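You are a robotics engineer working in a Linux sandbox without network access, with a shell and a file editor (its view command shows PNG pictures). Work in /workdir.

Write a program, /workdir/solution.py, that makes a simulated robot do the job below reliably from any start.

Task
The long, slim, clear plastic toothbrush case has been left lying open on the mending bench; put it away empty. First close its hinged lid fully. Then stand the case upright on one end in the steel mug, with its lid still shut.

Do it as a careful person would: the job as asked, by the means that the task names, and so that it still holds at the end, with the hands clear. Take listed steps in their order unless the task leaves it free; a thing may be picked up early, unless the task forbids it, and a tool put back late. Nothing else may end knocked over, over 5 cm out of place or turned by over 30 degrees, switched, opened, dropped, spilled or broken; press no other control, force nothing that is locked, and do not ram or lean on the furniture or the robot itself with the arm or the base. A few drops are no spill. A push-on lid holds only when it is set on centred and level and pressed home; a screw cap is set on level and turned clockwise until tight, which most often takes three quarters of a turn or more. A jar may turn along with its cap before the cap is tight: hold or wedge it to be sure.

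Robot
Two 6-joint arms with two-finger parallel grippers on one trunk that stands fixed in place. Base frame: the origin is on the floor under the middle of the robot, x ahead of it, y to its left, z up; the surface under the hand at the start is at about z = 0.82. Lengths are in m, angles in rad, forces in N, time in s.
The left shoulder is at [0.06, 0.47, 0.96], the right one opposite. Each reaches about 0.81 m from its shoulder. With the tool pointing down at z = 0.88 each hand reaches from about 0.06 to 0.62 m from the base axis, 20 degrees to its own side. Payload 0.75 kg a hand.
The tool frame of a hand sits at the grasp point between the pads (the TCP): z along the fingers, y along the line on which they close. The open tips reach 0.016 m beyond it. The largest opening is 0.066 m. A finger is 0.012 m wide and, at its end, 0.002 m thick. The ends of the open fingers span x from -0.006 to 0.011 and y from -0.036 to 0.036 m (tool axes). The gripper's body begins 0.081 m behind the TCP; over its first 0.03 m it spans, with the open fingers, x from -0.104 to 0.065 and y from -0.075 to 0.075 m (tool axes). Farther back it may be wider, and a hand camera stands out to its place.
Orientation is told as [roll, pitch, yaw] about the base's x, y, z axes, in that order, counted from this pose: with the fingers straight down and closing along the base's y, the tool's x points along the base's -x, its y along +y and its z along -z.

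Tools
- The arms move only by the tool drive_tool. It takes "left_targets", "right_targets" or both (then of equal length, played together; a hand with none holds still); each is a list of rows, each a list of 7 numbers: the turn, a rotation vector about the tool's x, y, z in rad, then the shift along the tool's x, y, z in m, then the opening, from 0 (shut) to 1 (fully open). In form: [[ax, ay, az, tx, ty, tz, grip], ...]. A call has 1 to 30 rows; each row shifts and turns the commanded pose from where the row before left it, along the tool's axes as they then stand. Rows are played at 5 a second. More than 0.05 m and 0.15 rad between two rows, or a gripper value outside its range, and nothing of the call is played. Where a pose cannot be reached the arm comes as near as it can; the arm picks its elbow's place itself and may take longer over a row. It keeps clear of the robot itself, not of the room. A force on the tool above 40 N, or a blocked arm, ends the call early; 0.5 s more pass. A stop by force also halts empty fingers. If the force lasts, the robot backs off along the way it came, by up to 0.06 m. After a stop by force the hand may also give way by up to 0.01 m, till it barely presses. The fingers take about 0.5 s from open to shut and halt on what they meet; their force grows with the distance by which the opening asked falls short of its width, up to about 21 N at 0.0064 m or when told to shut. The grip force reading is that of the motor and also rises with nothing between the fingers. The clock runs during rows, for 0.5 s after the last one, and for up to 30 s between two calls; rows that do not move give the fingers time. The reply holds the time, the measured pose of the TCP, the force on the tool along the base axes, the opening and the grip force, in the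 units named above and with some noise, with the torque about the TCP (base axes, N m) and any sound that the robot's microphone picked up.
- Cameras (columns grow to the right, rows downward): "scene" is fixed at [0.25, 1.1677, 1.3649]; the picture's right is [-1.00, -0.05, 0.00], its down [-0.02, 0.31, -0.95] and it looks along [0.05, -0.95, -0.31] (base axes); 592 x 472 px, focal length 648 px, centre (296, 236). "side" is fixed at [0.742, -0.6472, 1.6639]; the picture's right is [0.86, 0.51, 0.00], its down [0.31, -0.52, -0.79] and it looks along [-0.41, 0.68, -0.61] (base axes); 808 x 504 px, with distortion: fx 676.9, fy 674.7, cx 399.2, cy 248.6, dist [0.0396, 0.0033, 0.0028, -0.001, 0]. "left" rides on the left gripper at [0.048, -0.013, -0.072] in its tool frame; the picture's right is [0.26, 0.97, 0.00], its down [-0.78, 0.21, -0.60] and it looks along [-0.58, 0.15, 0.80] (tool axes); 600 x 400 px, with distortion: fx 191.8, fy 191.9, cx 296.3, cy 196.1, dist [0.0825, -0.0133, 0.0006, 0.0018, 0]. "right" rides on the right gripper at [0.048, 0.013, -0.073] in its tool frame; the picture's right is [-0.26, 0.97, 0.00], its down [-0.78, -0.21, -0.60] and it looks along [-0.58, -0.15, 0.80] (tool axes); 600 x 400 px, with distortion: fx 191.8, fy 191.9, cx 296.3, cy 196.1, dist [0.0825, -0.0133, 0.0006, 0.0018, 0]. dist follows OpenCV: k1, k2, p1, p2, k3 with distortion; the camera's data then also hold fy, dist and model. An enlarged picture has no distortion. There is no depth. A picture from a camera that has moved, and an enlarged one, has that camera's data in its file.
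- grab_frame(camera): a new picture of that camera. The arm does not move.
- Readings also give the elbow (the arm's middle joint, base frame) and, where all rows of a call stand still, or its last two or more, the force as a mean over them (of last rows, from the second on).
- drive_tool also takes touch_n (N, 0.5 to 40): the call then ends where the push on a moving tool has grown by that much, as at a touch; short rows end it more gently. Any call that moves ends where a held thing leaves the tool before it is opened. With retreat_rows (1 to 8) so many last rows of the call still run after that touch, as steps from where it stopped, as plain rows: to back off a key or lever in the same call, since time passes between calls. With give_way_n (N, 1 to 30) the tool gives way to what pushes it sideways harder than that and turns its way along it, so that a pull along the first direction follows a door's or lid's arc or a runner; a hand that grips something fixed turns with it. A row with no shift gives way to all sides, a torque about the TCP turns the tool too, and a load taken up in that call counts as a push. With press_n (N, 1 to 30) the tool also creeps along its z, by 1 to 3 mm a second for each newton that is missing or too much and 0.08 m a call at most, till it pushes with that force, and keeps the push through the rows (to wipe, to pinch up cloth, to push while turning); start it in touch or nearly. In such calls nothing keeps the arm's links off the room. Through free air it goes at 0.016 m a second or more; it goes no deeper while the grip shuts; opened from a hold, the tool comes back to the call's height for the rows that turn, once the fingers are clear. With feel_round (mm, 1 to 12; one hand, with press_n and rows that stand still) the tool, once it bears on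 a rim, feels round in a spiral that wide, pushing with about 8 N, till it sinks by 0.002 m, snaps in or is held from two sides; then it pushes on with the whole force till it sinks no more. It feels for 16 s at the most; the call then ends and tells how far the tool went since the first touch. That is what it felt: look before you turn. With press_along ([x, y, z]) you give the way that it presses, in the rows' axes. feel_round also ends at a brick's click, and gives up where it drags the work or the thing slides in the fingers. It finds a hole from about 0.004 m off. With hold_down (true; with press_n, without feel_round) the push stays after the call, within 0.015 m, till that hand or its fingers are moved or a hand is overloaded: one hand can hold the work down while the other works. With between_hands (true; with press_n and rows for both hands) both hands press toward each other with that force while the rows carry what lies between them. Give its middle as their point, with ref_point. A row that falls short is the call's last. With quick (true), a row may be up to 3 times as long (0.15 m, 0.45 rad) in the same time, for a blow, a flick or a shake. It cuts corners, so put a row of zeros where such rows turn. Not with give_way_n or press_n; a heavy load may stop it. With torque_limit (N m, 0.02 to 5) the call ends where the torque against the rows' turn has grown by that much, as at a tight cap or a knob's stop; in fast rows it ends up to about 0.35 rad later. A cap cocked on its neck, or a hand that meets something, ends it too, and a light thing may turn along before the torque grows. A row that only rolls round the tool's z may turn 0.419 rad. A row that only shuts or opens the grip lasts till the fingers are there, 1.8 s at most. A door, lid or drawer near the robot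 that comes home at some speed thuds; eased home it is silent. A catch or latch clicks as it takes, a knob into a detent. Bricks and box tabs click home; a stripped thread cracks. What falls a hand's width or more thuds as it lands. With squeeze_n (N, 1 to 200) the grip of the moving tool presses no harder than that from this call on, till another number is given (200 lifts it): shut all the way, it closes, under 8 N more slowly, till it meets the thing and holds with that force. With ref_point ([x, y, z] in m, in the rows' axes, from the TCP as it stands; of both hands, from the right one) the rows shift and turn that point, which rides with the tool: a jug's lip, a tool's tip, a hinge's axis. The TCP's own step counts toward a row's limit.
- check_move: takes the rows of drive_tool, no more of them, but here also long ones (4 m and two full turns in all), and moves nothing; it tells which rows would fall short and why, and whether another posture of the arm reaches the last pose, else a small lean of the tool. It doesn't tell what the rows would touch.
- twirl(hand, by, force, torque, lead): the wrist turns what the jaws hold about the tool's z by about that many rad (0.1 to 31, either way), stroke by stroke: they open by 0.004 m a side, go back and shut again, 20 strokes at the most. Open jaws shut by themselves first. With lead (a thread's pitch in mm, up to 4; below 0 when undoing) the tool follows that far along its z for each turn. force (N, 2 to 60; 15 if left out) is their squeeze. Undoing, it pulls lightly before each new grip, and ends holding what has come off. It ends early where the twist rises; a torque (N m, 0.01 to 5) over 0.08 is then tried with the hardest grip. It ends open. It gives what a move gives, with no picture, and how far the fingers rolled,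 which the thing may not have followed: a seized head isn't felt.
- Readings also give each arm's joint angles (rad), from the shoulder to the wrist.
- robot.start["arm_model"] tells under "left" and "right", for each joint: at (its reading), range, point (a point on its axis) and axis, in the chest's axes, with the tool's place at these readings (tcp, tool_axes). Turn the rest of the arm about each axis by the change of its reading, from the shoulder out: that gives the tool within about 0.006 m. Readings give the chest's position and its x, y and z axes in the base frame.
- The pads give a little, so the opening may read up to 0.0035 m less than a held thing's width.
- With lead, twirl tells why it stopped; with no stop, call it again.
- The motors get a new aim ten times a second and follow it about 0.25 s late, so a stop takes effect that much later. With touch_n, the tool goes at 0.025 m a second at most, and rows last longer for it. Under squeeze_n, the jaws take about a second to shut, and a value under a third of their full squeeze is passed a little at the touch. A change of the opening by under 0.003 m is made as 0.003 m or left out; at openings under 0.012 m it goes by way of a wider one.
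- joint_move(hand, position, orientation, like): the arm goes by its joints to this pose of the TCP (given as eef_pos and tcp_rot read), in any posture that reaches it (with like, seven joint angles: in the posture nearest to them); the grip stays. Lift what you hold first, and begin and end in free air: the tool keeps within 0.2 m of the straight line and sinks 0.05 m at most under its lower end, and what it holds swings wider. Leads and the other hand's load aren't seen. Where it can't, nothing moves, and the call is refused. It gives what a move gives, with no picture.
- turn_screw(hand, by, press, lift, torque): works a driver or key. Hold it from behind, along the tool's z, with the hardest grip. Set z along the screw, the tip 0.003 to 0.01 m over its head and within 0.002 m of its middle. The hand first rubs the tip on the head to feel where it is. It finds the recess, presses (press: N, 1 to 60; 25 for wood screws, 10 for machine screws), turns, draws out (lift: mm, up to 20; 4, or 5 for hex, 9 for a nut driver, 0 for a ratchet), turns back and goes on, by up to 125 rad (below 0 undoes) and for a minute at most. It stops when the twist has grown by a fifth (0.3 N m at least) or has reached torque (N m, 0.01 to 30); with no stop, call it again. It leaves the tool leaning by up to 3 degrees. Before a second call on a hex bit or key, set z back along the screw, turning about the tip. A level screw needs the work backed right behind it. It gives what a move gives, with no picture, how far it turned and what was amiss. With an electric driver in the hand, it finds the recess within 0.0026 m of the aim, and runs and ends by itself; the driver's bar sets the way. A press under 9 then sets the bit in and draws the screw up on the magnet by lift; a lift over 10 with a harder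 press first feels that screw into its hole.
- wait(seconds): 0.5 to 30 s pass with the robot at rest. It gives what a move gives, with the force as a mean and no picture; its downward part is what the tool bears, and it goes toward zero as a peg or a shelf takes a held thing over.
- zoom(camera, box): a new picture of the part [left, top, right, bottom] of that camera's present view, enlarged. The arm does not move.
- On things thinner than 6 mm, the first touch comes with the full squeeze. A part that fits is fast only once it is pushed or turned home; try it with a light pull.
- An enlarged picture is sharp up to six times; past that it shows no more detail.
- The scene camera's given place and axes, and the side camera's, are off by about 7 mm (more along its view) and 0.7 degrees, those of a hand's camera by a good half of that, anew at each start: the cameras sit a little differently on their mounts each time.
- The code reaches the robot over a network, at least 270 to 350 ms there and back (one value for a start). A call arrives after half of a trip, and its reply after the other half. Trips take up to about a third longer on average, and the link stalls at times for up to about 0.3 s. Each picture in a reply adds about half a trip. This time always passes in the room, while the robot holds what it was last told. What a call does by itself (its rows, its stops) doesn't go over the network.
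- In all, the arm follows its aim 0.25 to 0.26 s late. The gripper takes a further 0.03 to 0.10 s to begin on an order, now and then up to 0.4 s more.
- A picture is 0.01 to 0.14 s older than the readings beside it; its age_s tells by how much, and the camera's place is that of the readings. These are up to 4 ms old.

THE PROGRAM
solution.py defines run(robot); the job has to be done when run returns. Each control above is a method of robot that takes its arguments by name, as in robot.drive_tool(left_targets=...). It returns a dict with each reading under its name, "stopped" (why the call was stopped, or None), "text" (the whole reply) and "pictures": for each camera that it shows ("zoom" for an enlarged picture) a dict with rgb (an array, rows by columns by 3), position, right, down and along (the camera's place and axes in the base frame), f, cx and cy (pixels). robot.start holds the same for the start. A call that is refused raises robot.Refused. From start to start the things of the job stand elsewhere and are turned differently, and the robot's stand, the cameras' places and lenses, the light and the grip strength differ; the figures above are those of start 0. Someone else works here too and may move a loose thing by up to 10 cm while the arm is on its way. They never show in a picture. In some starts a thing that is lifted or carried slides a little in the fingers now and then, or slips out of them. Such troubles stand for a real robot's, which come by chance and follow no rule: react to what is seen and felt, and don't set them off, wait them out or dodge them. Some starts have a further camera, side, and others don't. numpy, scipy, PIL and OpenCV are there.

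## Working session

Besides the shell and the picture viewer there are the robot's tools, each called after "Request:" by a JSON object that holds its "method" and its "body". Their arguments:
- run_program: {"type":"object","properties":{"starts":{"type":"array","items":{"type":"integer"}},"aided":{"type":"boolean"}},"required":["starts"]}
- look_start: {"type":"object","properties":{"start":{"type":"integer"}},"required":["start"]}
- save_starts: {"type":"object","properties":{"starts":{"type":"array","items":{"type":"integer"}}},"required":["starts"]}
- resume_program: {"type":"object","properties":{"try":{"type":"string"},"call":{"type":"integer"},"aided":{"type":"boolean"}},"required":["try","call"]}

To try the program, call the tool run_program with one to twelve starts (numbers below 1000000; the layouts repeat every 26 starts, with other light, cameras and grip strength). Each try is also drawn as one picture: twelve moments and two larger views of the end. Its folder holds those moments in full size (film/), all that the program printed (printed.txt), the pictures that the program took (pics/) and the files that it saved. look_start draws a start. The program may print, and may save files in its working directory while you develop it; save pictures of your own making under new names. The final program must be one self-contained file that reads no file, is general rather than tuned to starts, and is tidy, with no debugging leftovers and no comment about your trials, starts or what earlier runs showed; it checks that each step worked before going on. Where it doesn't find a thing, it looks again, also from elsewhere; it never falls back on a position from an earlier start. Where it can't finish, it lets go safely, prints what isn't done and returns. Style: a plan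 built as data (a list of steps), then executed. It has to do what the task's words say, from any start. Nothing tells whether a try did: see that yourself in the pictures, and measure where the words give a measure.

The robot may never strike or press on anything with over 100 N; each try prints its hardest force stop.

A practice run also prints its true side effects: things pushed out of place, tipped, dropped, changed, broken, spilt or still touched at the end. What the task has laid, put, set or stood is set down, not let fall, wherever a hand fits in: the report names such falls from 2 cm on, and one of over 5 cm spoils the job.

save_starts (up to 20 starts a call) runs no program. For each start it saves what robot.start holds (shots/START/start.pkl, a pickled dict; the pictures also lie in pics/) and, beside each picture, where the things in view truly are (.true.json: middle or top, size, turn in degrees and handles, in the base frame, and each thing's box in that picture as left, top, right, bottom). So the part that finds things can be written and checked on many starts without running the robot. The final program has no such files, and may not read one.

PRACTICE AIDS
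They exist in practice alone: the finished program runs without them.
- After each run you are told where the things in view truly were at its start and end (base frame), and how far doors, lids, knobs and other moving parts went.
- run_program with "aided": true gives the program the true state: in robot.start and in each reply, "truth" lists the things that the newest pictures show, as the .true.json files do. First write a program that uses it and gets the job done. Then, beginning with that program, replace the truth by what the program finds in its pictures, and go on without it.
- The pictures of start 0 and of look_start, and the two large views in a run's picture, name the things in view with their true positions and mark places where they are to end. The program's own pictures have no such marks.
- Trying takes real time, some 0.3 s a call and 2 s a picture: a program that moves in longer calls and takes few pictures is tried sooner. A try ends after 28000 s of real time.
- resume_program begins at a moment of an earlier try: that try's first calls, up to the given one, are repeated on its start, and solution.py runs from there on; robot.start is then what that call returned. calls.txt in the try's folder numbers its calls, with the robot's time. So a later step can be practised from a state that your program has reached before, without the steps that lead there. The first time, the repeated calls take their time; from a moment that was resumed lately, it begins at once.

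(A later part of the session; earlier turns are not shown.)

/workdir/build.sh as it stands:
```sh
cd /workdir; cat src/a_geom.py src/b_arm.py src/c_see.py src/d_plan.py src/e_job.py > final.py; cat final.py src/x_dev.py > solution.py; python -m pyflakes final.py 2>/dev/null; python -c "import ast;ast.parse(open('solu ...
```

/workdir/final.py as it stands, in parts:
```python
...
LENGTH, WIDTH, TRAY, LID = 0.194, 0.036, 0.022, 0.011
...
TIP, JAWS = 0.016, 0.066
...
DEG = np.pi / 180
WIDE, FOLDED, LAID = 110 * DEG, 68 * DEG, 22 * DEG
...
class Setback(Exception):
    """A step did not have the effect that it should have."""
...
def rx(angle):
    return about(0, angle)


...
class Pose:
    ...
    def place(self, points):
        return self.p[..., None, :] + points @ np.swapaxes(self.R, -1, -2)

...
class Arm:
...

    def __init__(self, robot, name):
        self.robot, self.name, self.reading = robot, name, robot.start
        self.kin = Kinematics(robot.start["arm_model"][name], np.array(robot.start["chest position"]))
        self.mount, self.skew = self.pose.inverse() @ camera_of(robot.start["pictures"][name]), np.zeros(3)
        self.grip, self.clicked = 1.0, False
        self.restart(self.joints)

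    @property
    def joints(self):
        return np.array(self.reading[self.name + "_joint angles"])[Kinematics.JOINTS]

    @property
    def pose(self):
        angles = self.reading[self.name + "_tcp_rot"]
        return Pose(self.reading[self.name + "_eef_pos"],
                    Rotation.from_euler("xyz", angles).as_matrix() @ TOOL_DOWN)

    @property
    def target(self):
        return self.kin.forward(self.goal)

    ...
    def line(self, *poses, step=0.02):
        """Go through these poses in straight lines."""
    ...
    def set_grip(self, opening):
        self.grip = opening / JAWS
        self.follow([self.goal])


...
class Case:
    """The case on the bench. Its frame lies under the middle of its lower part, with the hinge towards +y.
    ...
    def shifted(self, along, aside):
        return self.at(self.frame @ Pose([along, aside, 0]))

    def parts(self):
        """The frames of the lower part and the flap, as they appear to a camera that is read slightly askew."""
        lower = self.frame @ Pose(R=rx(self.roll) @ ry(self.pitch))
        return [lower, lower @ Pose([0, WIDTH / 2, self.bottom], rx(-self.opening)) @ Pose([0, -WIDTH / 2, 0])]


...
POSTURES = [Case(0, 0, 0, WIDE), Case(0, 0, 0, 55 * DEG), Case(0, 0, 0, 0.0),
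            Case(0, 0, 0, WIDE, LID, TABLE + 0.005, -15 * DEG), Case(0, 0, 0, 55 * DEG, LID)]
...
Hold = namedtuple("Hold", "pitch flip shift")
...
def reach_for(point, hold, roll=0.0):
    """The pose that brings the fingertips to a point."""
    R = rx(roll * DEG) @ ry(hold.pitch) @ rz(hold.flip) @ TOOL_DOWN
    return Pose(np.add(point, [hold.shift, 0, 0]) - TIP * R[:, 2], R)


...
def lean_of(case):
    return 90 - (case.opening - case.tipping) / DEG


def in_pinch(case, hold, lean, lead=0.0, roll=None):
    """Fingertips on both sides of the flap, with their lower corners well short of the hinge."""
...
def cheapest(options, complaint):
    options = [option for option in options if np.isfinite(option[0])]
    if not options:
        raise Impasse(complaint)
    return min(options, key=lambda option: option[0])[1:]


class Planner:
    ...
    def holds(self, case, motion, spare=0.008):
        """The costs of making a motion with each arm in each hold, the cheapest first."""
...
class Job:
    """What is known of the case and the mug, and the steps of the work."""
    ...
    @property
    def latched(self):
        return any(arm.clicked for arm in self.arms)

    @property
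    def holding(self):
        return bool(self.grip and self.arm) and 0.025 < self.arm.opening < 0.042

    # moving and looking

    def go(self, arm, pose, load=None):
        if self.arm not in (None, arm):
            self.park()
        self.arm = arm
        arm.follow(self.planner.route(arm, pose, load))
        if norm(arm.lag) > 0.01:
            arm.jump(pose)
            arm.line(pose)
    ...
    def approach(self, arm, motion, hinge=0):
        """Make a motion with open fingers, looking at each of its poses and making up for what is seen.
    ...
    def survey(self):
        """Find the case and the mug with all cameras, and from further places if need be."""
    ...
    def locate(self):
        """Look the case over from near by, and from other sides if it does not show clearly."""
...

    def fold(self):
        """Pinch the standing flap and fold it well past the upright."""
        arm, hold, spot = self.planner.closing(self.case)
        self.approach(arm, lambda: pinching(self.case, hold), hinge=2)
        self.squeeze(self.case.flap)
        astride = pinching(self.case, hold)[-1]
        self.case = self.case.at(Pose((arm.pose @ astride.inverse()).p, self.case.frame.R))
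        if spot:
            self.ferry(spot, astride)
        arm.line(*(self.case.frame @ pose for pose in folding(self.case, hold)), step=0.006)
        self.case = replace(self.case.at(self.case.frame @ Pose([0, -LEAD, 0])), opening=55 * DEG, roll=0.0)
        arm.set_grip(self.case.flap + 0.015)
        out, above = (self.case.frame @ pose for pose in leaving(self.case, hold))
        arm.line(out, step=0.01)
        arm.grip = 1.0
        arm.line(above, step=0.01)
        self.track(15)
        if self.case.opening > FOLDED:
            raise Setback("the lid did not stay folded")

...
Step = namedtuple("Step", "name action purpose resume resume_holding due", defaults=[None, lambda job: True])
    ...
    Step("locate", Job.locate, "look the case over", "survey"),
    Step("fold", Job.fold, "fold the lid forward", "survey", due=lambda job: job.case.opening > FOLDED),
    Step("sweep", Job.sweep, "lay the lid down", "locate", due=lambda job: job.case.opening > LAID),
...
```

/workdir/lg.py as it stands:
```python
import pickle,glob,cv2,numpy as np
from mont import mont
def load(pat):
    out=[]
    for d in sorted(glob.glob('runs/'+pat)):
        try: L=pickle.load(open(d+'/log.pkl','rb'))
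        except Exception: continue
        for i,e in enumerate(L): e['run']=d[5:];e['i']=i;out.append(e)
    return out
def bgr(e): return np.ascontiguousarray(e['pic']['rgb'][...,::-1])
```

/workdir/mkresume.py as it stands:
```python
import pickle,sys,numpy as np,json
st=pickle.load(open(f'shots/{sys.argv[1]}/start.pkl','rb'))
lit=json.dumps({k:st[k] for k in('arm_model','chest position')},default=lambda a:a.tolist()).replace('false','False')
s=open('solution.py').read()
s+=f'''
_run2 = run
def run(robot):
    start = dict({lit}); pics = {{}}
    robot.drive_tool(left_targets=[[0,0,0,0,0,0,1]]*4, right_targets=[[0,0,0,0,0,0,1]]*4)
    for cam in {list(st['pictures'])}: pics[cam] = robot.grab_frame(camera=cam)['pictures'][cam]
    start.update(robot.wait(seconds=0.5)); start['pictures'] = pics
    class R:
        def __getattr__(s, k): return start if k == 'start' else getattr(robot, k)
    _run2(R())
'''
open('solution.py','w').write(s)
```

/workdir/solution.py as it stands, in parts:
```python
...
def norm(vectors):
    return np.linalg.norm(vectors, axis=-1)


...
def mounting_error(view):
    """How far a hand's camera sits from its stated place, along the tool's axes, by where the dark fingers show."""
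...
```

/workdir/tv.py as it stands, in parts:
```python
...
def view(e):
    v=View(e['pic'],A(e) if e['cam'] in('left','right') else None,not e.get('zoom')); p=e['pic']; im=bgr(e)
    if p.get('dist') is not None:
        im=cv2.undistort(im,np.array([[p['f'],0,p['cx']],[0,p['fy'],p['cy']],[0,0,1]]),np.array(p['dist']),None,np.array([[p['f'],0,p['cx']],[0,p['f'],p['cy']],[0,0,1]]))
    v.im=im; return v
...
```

View /workdir/v/a.png

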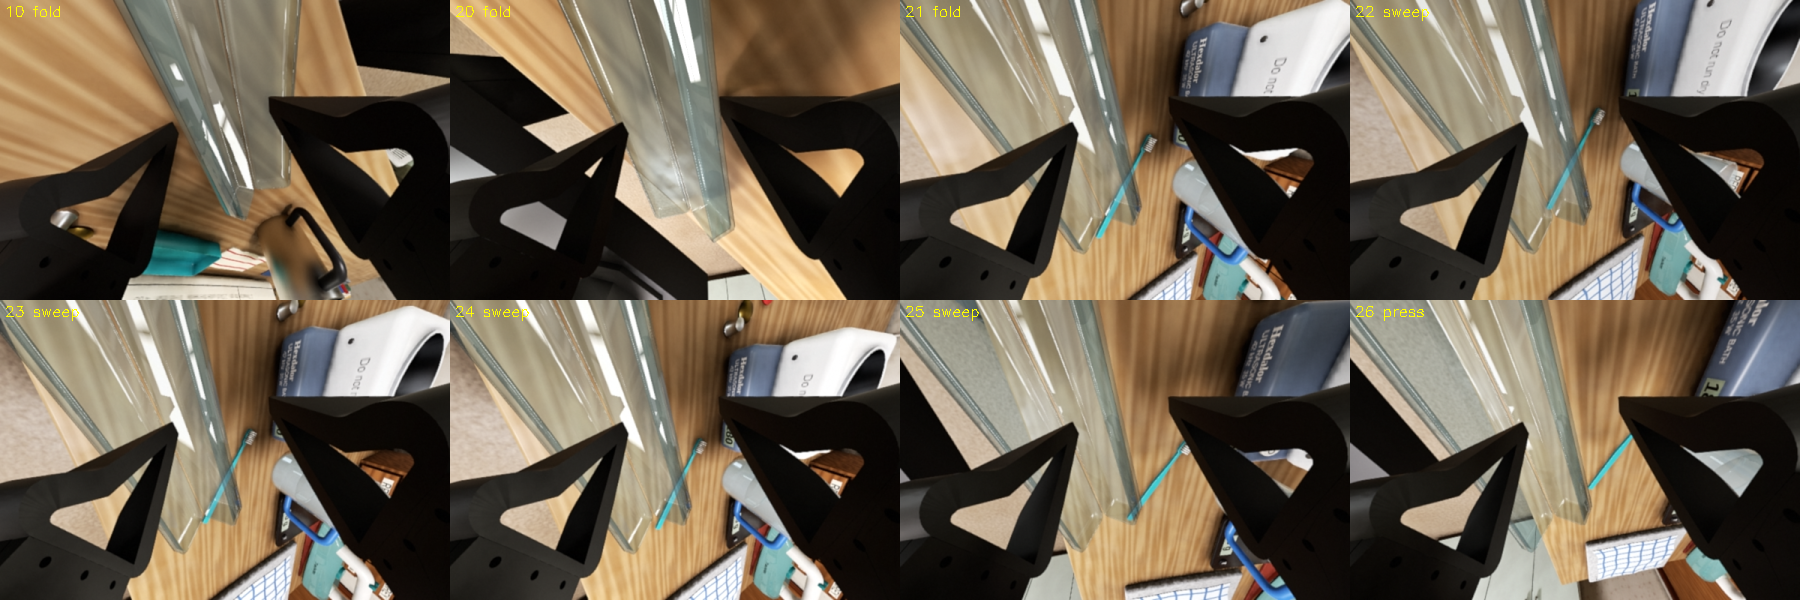

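```bash
cd /workdir && cp old/final_v18.py solution.py && cat > ev10.py <<'E'
import sys,os
os.environ['OMP_NUM_THREADS']='1';os.environ['OPENBLAS_NUM_THREADS']='1'
from tv import *
from multiprocessing import Pool
cv2.setNumThreads(1)
def one(d):
    L=load(d[5:]); out=[]
    for cam in('left','right'):
        E=[e for e in L if e['cam']==cam and not e['zoom'] and e['reading'][cam+'_grip_width']>0.064]
        if not E or E[0]['tag']!='calibrate': continue
        est=[]
        for e in E[:9]: e['skew']=np.zeros(3); est.append(1000*mounting_error(view(e)))
        if len(est)>4: out.append((d[5:],cam,est[0],np.median(est[1:],0),np.array(est[1:])))
    return out
if __name__=='__main__':
    R=sum(Pool(2).map(one,[d for d in sorted(glob.glob('runs/*')) if os.path.exists(d+'/log.pkl') and d[5:8]>='014'],1),[])
    D=np.array([norm(r[2]-r[3]) for r in R]); print(len(R),np.percentile(D,[50,75,90,100]))
    for r in R:
        if norm(r[2]-r[3])>2.5: print(r[0],r[1],r[2].round(1),r[3].round(1))
    print('later pics',np.percentile(np.concatenate([norm(r[4]-r[3]) for r in R]),[50,75,90,97,100]))
E
python ev10.py
```

```text
36 [ 1.116  1.883  2.632 10.411]
016_start28 left [ 4.5  1.2 -1.3] [ 4.  -1.2 -2.3]
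017_start27 left [ 2.2 -2.5  0.5] [ 1.1 -5.1 -0.8]
017_start29 left [-7.7  2.5  1.8] [-7.5 -0.   1.2]
017_start41 left [ 4.6 -1.7 -8.2] [ 3.7 -4.1 -8.6]
019_start524 left [-1.2 -0.3  1. ] [ 1.1 -0.1 -0. ]
022_start1994 left [ 8.8 -4.  -7.6] [ 8.5 -6.2 -8.7]
026_start2729 right [-5.5 -3.1  5.6] [-3.8 -0.4 -4.3]
later pics [0.669 0.974 1.4   2.389 9.185]
```

```bash
cd /workdir && cat > ed.py <<'E'
def edit(f,*subs):
    s=open(f).read()
    for a,b in subs:
        assert s.count(a)==1,a
        s=s.replace(a,b)
    open(f,'w').write(s)
E
python - <<'E'
from ed import edit
edit('src/d_plan.py',
('''    return 90 - (case.opening - case.tipping) / DEG


''','''    return 90 - case.opening / DEG


def rocking(case, hold):
    """Into the case that has tipped on to its lid, and along the arc of the tray's rim until the tray lies flat."""
    tray = Case(0, 0, 0, case.opening, LID, 0, case.tipping).parts()[1]
    heel, rim = tray.place(np.array([[0, WIDTH / 2, TRAY], [0, -WIDTH / 2, 0]]))
    tilt = np.pi - case.opening + case.tipping
    inside = [rim + [0, -0.018, height] for height in (0.045, 0.02, -0.009)]
    arc = [heel + rx(-share * tilt) @ (rim - heel) + [0, 0.004 * share - 0.008, -0.009] for share in np.linspace(0, 1, 7)]
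    return [reach_for(point, hold, -15) for point in (*inside, *arc, arc[-1] + [0, -0.006, 0.05])]


'''))
edit('src/e_job.py',
('''    def fold(self):
''','''    def rock(self):
        """Rock the open case from its lid back on to its tray."""
        arm, hold = cheapest(self.planner.holds(self.case, rocking, 0.004), "no arm can reach the case")
        self.approach(arm, lambda: rocking(self.case, hold)[:2], hinge=2)
        arm.set_grip(0)
        arm.line(*(self.case.frame @ pose for pose in rocking(self.case, hold)[2:]), step=0.005)
        self.case = replace(self.case.shifted(0, 0.05), yaw=self.case.yaw + np.pi, bottom=TRAY, roll=0.0)
        self.survey()
        self.locate()
        if self.tipped:
            raise Setback("the case still lies on its lid")

    def fold(self):
'''),
('''    # moving and looking
''','''    @property
    def tipped(self):
        return self.case.bottom == LID and self.case.opening > FOLDED

    # moving and looking
'''),
('''    Step("fold",''','''    Step("rock", Job.rock, "set the case back on its tray", "survey", due=lambda job: job.tipped),
    Step("fold",'''))
s=open('mkresume.py').read()
s=s.replace("_run2 = run\n","_run2 = run\nSKEW = {sys.argv[2]}\nmounting_error = lambda view: np.array(SKEW[view.arm.name]) / 1000\n")
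open('mkresume.py','w').write(s)
E
sh build.sh; awk 'length>120' final.py; python - <<'E'
exec(open('/workdir/final.py').read())
np.set_printoptions(precision=1,suppress=True)
for p in rocking(POSTURES[3],Hold(0,0,0)): print((p.p+TIP*p.R[:,2]+[0,0,0.005])*1000)
E
python mkresume.py 2729 "{'left':[2.5,-0.9,-5.4],'right':[-3.7,0,-4.2]}"
```

```text
    arc = [heel + rx(-share * tilt) @ (rim - heel) + [0, 0.004 * share - 0.008, -0.009] for share in np.linspace(0, 1, 7)]
[ 0.  22.9 85.5]
[ 0.  22.9 60.5]
[ 0.  22.9 31.5]
[ 0.  32.9 31.5]
[ 0.  40.2 30.5]
[ 0.  47.3 28.5]
[ 0.  54.  25.5]
[ 0.  60.2 21.6]
[ 0.  65.6 16.8]
[ 0.  70.3 11.3]
[ 0.  64.3 61.3]
```

```bash
cd /workdir && ls && ls runs | tail -8 && wc -l src/*.py final.py solution.py && cat src/d_plan.py
```

```text
addskew.py
an9.py
bench.py
build.sh
cal.py
cal2.py
cal3.py
cal4.py
camerr.py
chk.py
cmpheld.py
cmploc.py
ed.py
ev.py
ev10.py
ev2.py
ev3.py
ev4.py
ev5.py
ev6.py
ev7.py
ev8.py
ev9.py
final.py
folds.py
last.sh
lg.py
mkresume.py
mkvar.py
mont.py
old
pics
pics.py
runs
shots
solution.py
src
start0
summ.py
t.py
t10.py
t11.py
t12.py
t13.py
t14.py
t15.py
t2.py
t3.py
t4.py
t5.py
t6.py
t7.py
t8.py
t9.py
tplan.py
tu.py
tv.py
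unused.py
v
var
worst.py
021_start2624
021_start2729
022_start1994
022_start2624
022_start2729
024_start2729
025_start2729
026_start2729
   163 src/a_geom.py
    95 src/b_arm.py
   445 src/c_see.py
   301 src/d_plan.py
   436 src/e_job.py
    73 src/x_dev.py
  1440 final.py
  1525 solution.py
  4478 total


# ---------------------------------------------------------------- motions, told in the frame of the case

Hold = namedtuple("Hold", "pitch flip shift")
HOLDS = [Hold(pitch * DEG, flip, shift)
         for pitch, flip, shift in product(range(-40, 41, 10), (0, np.pi), (0, -0.04, 0.04))]
LEAD, LIFT, HOVER, PRONGS = 0.015, 0.03, 0.035, 0.010


def reach_for(point, hold, roll=0.0):
    """The pose that brings the fingertips to a point."""
    R = rx(roll * DEG) @ ry(hold.pitch) @ rz(hold.flip) @ TOOL_DOWN
    return Pose(np.add(point, [hold.shift, 0, 0]) - TIP * R[:, 2], R)


def backed(pose, distance):
    return pose + -distance * pose.R[:, 2]


def on_flap(case, hold, lean, along, off, lead=0.0, roll=None):
    """Fingertips `along` the flap and `off` its inner side, while it leans forward by `lean` degrees."""
    point = [0, WIDTH / 2 - lead, case.bottom] + rx(lean * DEG) @ [0, off, along]
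    return reach_for(point, hold, lean if roll is None else roll)


def lean_of(case):
    return 90 - case.opening / DEG


def rocking(case, hold):
    """Into the case that has tipped on to its lid, and along the arc of the tray's rim until the tray lies flat."""
    tray = Case(0, 0, 0, case.opening, LID, 0, case.tipping).parts()[1]
    heel, rim = tray.place(np.array([[0, WIDTH / 2, TRAY], [0, -WIDTH / 2, 0]]))
    tilt = np.pi - case.opening + case.tipping
    inside = [rim + [0, -0.018, height] for height in (0.045, 0.02, -0.009)]
    arc = [heel + rx(-share * tilt) @ (rim - heel) + [0, 0.004 * share - 0.008, -0.009] for share in np.linspace(0, 1, 7)]
    return [reach_for(point, hold, -15) for point in (*inside, *arc, arc[-1] + [0, -0.006, 0.05])]


def in_pinch(case, hold, lean, lead=0.0, roll=None):
    """Fingertips on both sides of the flap, with their lower corners well short of the hinge."""
    return on_flap(case, hold, lean, 0.015 + 0.007 * abs(np.sin(hold.pitch)), case.flap / 2, lead, roll)


def pinching(case, hold):
    """Down from above the standing flap until the fingers are astride it."""
    roll = np.clip(lean_of(case) + 10, -10, 30)
    astride = in_pinch(case, hold, (lean_of(case) + roll) / 2, roll=roll)
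    return [backed(astride, distance) for distance in (0.055, 0.027, 0.013, 0)]


def folding(case, hold):
    """Roll about the hinge. Drawing the case forward meanwhile keeps its lower part flat."""
    first = np.clip(lean_of(case) + 10, -10, 30)
    return [in_pinch(case, hold, first + share * (50 - first), LEAD * share) + (0.007 * share - 0.004) * UP
            for share in np.linspace(0.15, 1, 6)]


def leaving(case, hold):
    """Out from the half-shut flap, and above the case."""
    return [on_flap(case, hold, 48, 0.055, case.flap / 2 + 0.0035, roll=50), reach_for([0, -0.005, 0.09], hold, 30)]


def sweeping(case, hold):
    """With the back of the shut fingers, from behind the flap and along its arc until it is nearly down."""
    first = lean_of(case)
    return [leaving(case, hold)[1], on_flap(case, hold, first - 10, 0.04, case.flap + 0.022, roll=50),
            on_flap(case, hold, first, 0.024, case.flap + 0.018, roll=50)] + [
        on_flap(case, hold, first + share * (86 - first), 0.024, case.flap + 0.003, 0.006 * share, 50 - 20 * share)
        for share in np.linspace(0, 1, 6)]


def pressing(case, hold, along):
    """Down to the flap's free edge with both fingertips, and along its arc until it lies flat."""
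    first = min(lean_of(case), 85)
    return [reach_for([0, -0.005, 0.075], hold, 8), on_flap(case, hold, first, along, case.flap + 0.01, roll=8)] + [
        on_flap(case, hold, lean, along, case.flap, roll=8) for lean in (first, 90)]


def gripping(case, hold):
    """Down from above the shut case until the fingers are astride it."""
    return [backed(reach_for([0, 0, 0.009], hold), distance) for distance in (0.07, 0.04, 0.02, 0)]


def viewing(R, point):
    """With the tool turned like this, the pose from which the camera sees all of a case at this point."""
    return Pose(point - R @ [-0.04, 0, 0.11], R)


def upright(rim, heading, height, aside=0.0, short=0.0):
    """The case's frame with its +x end down, this high over the rim; it may stand aside or short of the mug."""
    R = rz(heading) @ ry(np.pi / 2)
    return Pose(rim + height * UP - R @ [LENGTH / 2, -aside, (TRAY + LID) / 2 - short], R)


def sighting(arm, rim, heading):
    """The upright frame from which the mug shows in the gap between the fingers."""
    return upright(rim, heading, HOVER, -0.03 * np.sign(arm.kin.shoulder[1]), -0.015)


# ---------------------------------------------------------------- planning

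FINGERS = np.array([[x, side * y, z] for side in (-1, 1) for x in (-0.01, 0.01)
                    for y, z in ((0.036, TIP), (0.05, -0.015), (0.065, -0.045))])
BODY = np.vstack([grid((-0.03, 0, 0.03), np.linspace(-0.075, 0.075, 5), (-0.081, -0.12)),
                  grid((-0.104, -0.07, 0.065), (-0.03, 0, 0.03), (-0.081, -0.12)),
                  grid((-0.04, 0.04), (-0.04, 0.04), (-0.16, -0.22))])
OUTLINE = grid(np.linspace(-LENGTH / 2, LENGTH / 2, 9), (-WIDTH / 2, WIDTH / 2), (0, TRAY + LID))
FOOTPRINT = grid(np.linspace(-0.105, 0.105, 22), np.linspace(-0.036, 0.036, 8), [0])


def cheapest(options, complaint):
    options = [option for option in options if np.isfinite(option[0])]
    if not options:
        raise Impasse(complaint)
    return min(options, key=lambda option: option[0])[1:]


class Planner:
    """Chooses arms, grips and paths that are in reach and keep clear of the bench and the mug."""

    def __init__(self, arms):
        self.arms, self.caution = arms, 1.0
        self.bench, self.rim, self.crest = None, None, RIM

    def from_mug(self, points):
        """How far points keep from the mug and what stands in it, wherever its handle may be."""
        return np.maximum(points[..., 2] - self.crest,
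                          norm(points[..., :2] - self.rim[:2]) - MUG_RADIUS - self.caution * HANDLE)

    def near_mug(self, points, margin):
        return self.from_mug(points).min() < margin

    def well_on_bench(self, frame):
        return frame.p[0] > self.bench.edge + 0.04 * self.caution

    def clear(self, poses, margin=0.01):
        body = poses.place(BODY)
        return (body[..., 2].min() > TABLE + 0.015 and body[..., 0].max() < BACK_LIMIT
                and not self.near_mug(body, margin) and not self.near_mug(poses.place(FINGERS), margin / 2))

    def effort(self, arm, poses, spare=0.008):
        strain = arm.kin.strain(poses, spare - 0.012 * (1 - self.caution))
        return strain if np.isfinite(strain) and self.clear(poses) else np.inf

    @staticmethod
    def travel(arm, pose):
        return np.abs(arm.kin.inverse(pose) - arm.goal).max()

    def route(self, arm, pose, load=None):
        """A joint path to this pose, arched as much as it takes to pass over things."""
        start, end = arm.goal, arm.kin.inverse(pose)
        share = np.linspace(0, 1, 61)[:, None]
        arch = np.sin(np.pi * share)
        blend = np.clip(1.3 * share - 0.15, 0, 1)
        best = None
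        for rise, fold in sorted(product((0, 0.12, 0.25, 0.4, 0.6), (0, 0.3, 0.6)), key=sum):
            path = start + (blend if rise else share) * (end - start) + arch * [0, -rise - fold / 2, fold, 0, 0, 0]
            path = np.clip(path, arm.kin.low - 0.05, arm.kin.high + 0.05)
            poses = arm.kin.forward(path)
            points = poses.place(np.vstack([FINGERS, BODY] + ([] if load is None else [load.place(OUTLINE)])))
            gap = np.minimum(points[..., 2] - TABLE - 0.065, BACK_LIMIT - points[..., 0])
            gap = np.minimum(gap, self.from_mug(points) - 0.02).min(1)
            allowed = np.minimum(0, np.minimum(gap[0] + 0.3 * share[:, 0], gap[-1] + 0.3 * (1 - share[:, 0])))
            breach = (allowed - gap).max()
            if best is None or breach < best[0]:
                best = breach, path
            if breach < 0.003:
                break
        breach, path = best
        if breach > 0.03:
            raise Impasse("there is no clear path")
        poses = arm.kin.forward(path)
        swing = Rotation.from_matrix(poses.R[1:] @ np.swapaxes(poses.R[:-1], 1, 2)).magnitude()
        rows = np.r_[0, np.cumsum(np.maximum(norm(np.diff(poses.p, axis=0)) / 0.03, swing / 0.11) + 1e-6)]
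        marks = np.linspace(0, rows[-1], int(rows[-1]) + 2)[1:]
        return np.column_stack([np.interp(marks, rows, joint) for joint in path.T])

    def view(self, point, yaw):
        """An arm and a pose to look at what lies at this point, along this direction if it can."""
        options = []
        for arm, twist, pitch, roll in product(self.arms, range(0, 360, 30), (-40, -25, -10, 5), (-30, -15, 0, 15, 30)):
            pose = viewing(rz(yaw + twist * DEG) @ rx(roll * DEG) @ ry(pitch * DEG) @ TOOL_DOWN, point)
            cost = self.effort(arm, pose) + 3 * abs(np.sin(twist * DEG)) + abs(roll) / 30 + abs(pitch + 10) / 60
            if np.isfinite(cost):
                options.append((cost + 0.15 * self.travel(arm, pose), arm, pose))
        return cheapest(options, "no arm can look there")

    def holds(self, case, motion, spare=0.008):
        """The costs of making a motion with each arm in each hold, the cheapest first."""
        options = []
        for arm, hold in product(self.arms, HOLDS):
            poses = case.frame @ Pose.stack(motion(case, hold))
            overhang = max(0.0, self.bench.edge + 0.045 - case.shifted(hold.shift, 0).x)
            cost = self.effort(arm, poses, spare) + (hold.pitch / DEG / 25) ** 2 + 10 * abs(hold.shift) + 80 * overhang
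            if np.isfinite(cost):
                options.append((cost + 0.15 * self.travel(arm, poses[0]), arm, hold))
        return sorted(options, key=lambda option: option[0])

    def headings(self, arm, grip, spare):
        """The costs of the ways to face the mug with the case held in this grip."""
        outward = self.rim - arm.kin.shoulder
        options = []
        for heading in np.arctan2(outward[1], outward[0]) + np.pi + np.arange(-70, 71, 10) * DEG:
            over, down = (upright(self.rim, heading, height) @ grip for height in (HOVER, -MUG_DEPTH - 0.01))
            poses = Pose.stack([sighting(arm, self.rim, heading) @ grip, over, down, backed(down, 0.08)])
            options.append((self.effort(arm, poses, spare), heading))
        return options

    def backdrops(self, arm, heading, grip):
        """Poses near the mug in which the camera sees the held case's end against bare wood, the best first."""
        options, patch = [], grid([LENGTH / 2], np.linspace(-0.03, 0.03, 5), np.linspace(-0.015, 0.035, 5))
        for aside, short in grid(np.arange(-0.2, 0.21, 0.04), np.arange(-0.08, 0.17, 0.04)):
            frame = upright(self.rim, heading, HOVER, aside, short)
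            camera, around = (frame @ grip @ arm.mount).p, frame.place(patch)
            behind = camera + (around - camera) * (TABLE - camera[2]) / (around[:, 2:] - camera[2])
            hidden = (behind[:, 0] < self.bench.edge + 0.02) | (norm(behind[:, :2] - self.rim[:2]) < 0.07)
            cost = 10 * (1 - self.bench.bare(behind) + hidden.mean()) + 4 * np.hypot(aside, short)
            if not self.near_mug(frame.place(OUTLINE), 0.02):
                options.append((cost + 0.5 * self.effort(arm, frame @ grip, 0.004), frame @ grip))
        return [pose for cost, pose in sorted(options, key=lambda option: option[0]) if np.isfinite(cost)]

    def takers(self):
        """The grips in which some arm can stand the shut case in the mug."""
        options = []
        for arm, pitch, shift in product(self.arms, (10, 20, 30, 40), (-0.022, -0.03)):
            hold = Hold(-pitch * DEG, 0.0, shift)
            poses = gripping(None, hold)
            cost = min(self.headings(arm, poses[-1], 0.012))[0] + abs(pitch - 30) / 25 + (shift > -0.025) * 0.3
            if np.isfinite(cost):
                options.append((cost, arm, hold, Pose.stack([*poses, poses[-1] + 0.04 * UP])))
        return options

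    def taking(self, frame, takers):
        return [(cost + self.effort(arm, frame @ Pose(R=rz(end)) @ poses), arm, hold, end)
                for (cost, arm, hold, poses), end in product(takers, (0, np.pi))]

    def spots(self, case):
        """Frames on bare bench to which the case could be moved, the nearest first."""
        spots = []
        for x, y in grid(np.arange(0.33, 0.56, 0.03), case.y + np.arange(-0.36, 0.37, 0.04)):
            for swing in np.arange(-165, 166, 15) * DEG:
                spots.append((4 * np.hypot(x - case.x, y - case.y) + 0.5 * abs(swing), x, y, swing))
        for cost, x, y, swing in sorted(spots):
            frame = Pose([x, y, case.z], rz(case.yaw + swing))
            room = frame.place(FOOTPRINT)
            if (self.well_on_bench(frame) and not self.near_mug(room, 0.02)
                    and self.bench.bare(room) > 0.885 + 0.1 * self.caution):
                yield 1.5 + cost, frame

    def shelf(self, arm, case, grip):
        """The nearest spot on which the arm can lay the case that it holds; failing that, where it took it."""
        for _, spot in chain([(0, case.frame)], self.spots(case)):
            poses = Pose.stack([spot @ grip, spot @ grip + LIFT * UP])
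            if np.isfinite(self.effort(arm, poses, 0.0)) and not self.near_mug(spot.place(OUTLINE), 0.0):
                return spot
        return case.frame

    def ferry(self, arm, case, spot, grip):
        """The cost of carrying the case low over the bench to a spot."""
        frames = (case.frame + LIFT * UP).towards(spot + LIFT * UP, 0.03, 0.2)
        if self.near_mug(frames.place(OUTLINE * [1, 2, 1]), -0.01):
            return np.inf
        return self.effort(arm, frames @ grip, 0.004)

    def closing(self, case):
        """The arm and hold for closing the lid, and the spot to which the case must go first, if any."""
        takers, holds, half = self.takers(), [], replace(case, opening=55 * DEG, roll=0.0)
        for cost, arm, hold in self.holds(case, pinching):
            later = [pose + [0, -LEAD, 0] for pose in leaving(half, hold) + sweeping(half, hold)]
            holds.append((cost, arm, hold, pinching(case, hold)[-1], Pose.stack(folding(case, hold) + later)))
        best = (np.inf,)
        for detour, spot in chain([(0, None)], self.spots(case)):
            if not holds or detour + holds[0][0] > best[0]:
                break
            frame, relay = spot or case.frame, None
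            shut = frame @ Pose([0, -LEAD - 0.006, 0])
            for cost, arm, hold, grip, poses in holds if self.well_on_bench(shut) else []:
                if cost + detour < best[0]:
                    cost += detour + self.effort(arm, frame @ poses)
                    if cost < best[0] and spot:
                        cost += self.ferry(arm, case, spot, grip)
                    if cost < best[0]:
                        if relay is None:
                            relay = min([3.0] + [option[0] for option in self.taking(shut, takers)])
                        best = min(best, (cost + relay, arm, hold, spot), key=lambda option: option[0])
        return cheapest([best], "no arm can close the lid")

    def relaying(self, case, takers):
        """The arm, hold and spot for moving the shut case to where it can be taken to the mug."""
        holds, best = self.holds(case, gripping), (np.inf,)
        for detour, spot in self.spots(case) if holds and takers else []:
            if detour + holds[0][0] > best[0]:
                break
            detour += min(option[0] for option in self.taking(spot, takers))
            for cost, arm, hold in holds:
                if cost + detour < best[0]:
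                    cost += detour + self.ferry(arm, case, spot, gripping(case, hold)[-1])
                    best = min(best, (cost, arm, hold, spot), key=lambda option: option[0])
        return cheapest([best], "the case cannot be brought within reach of the mug")
```

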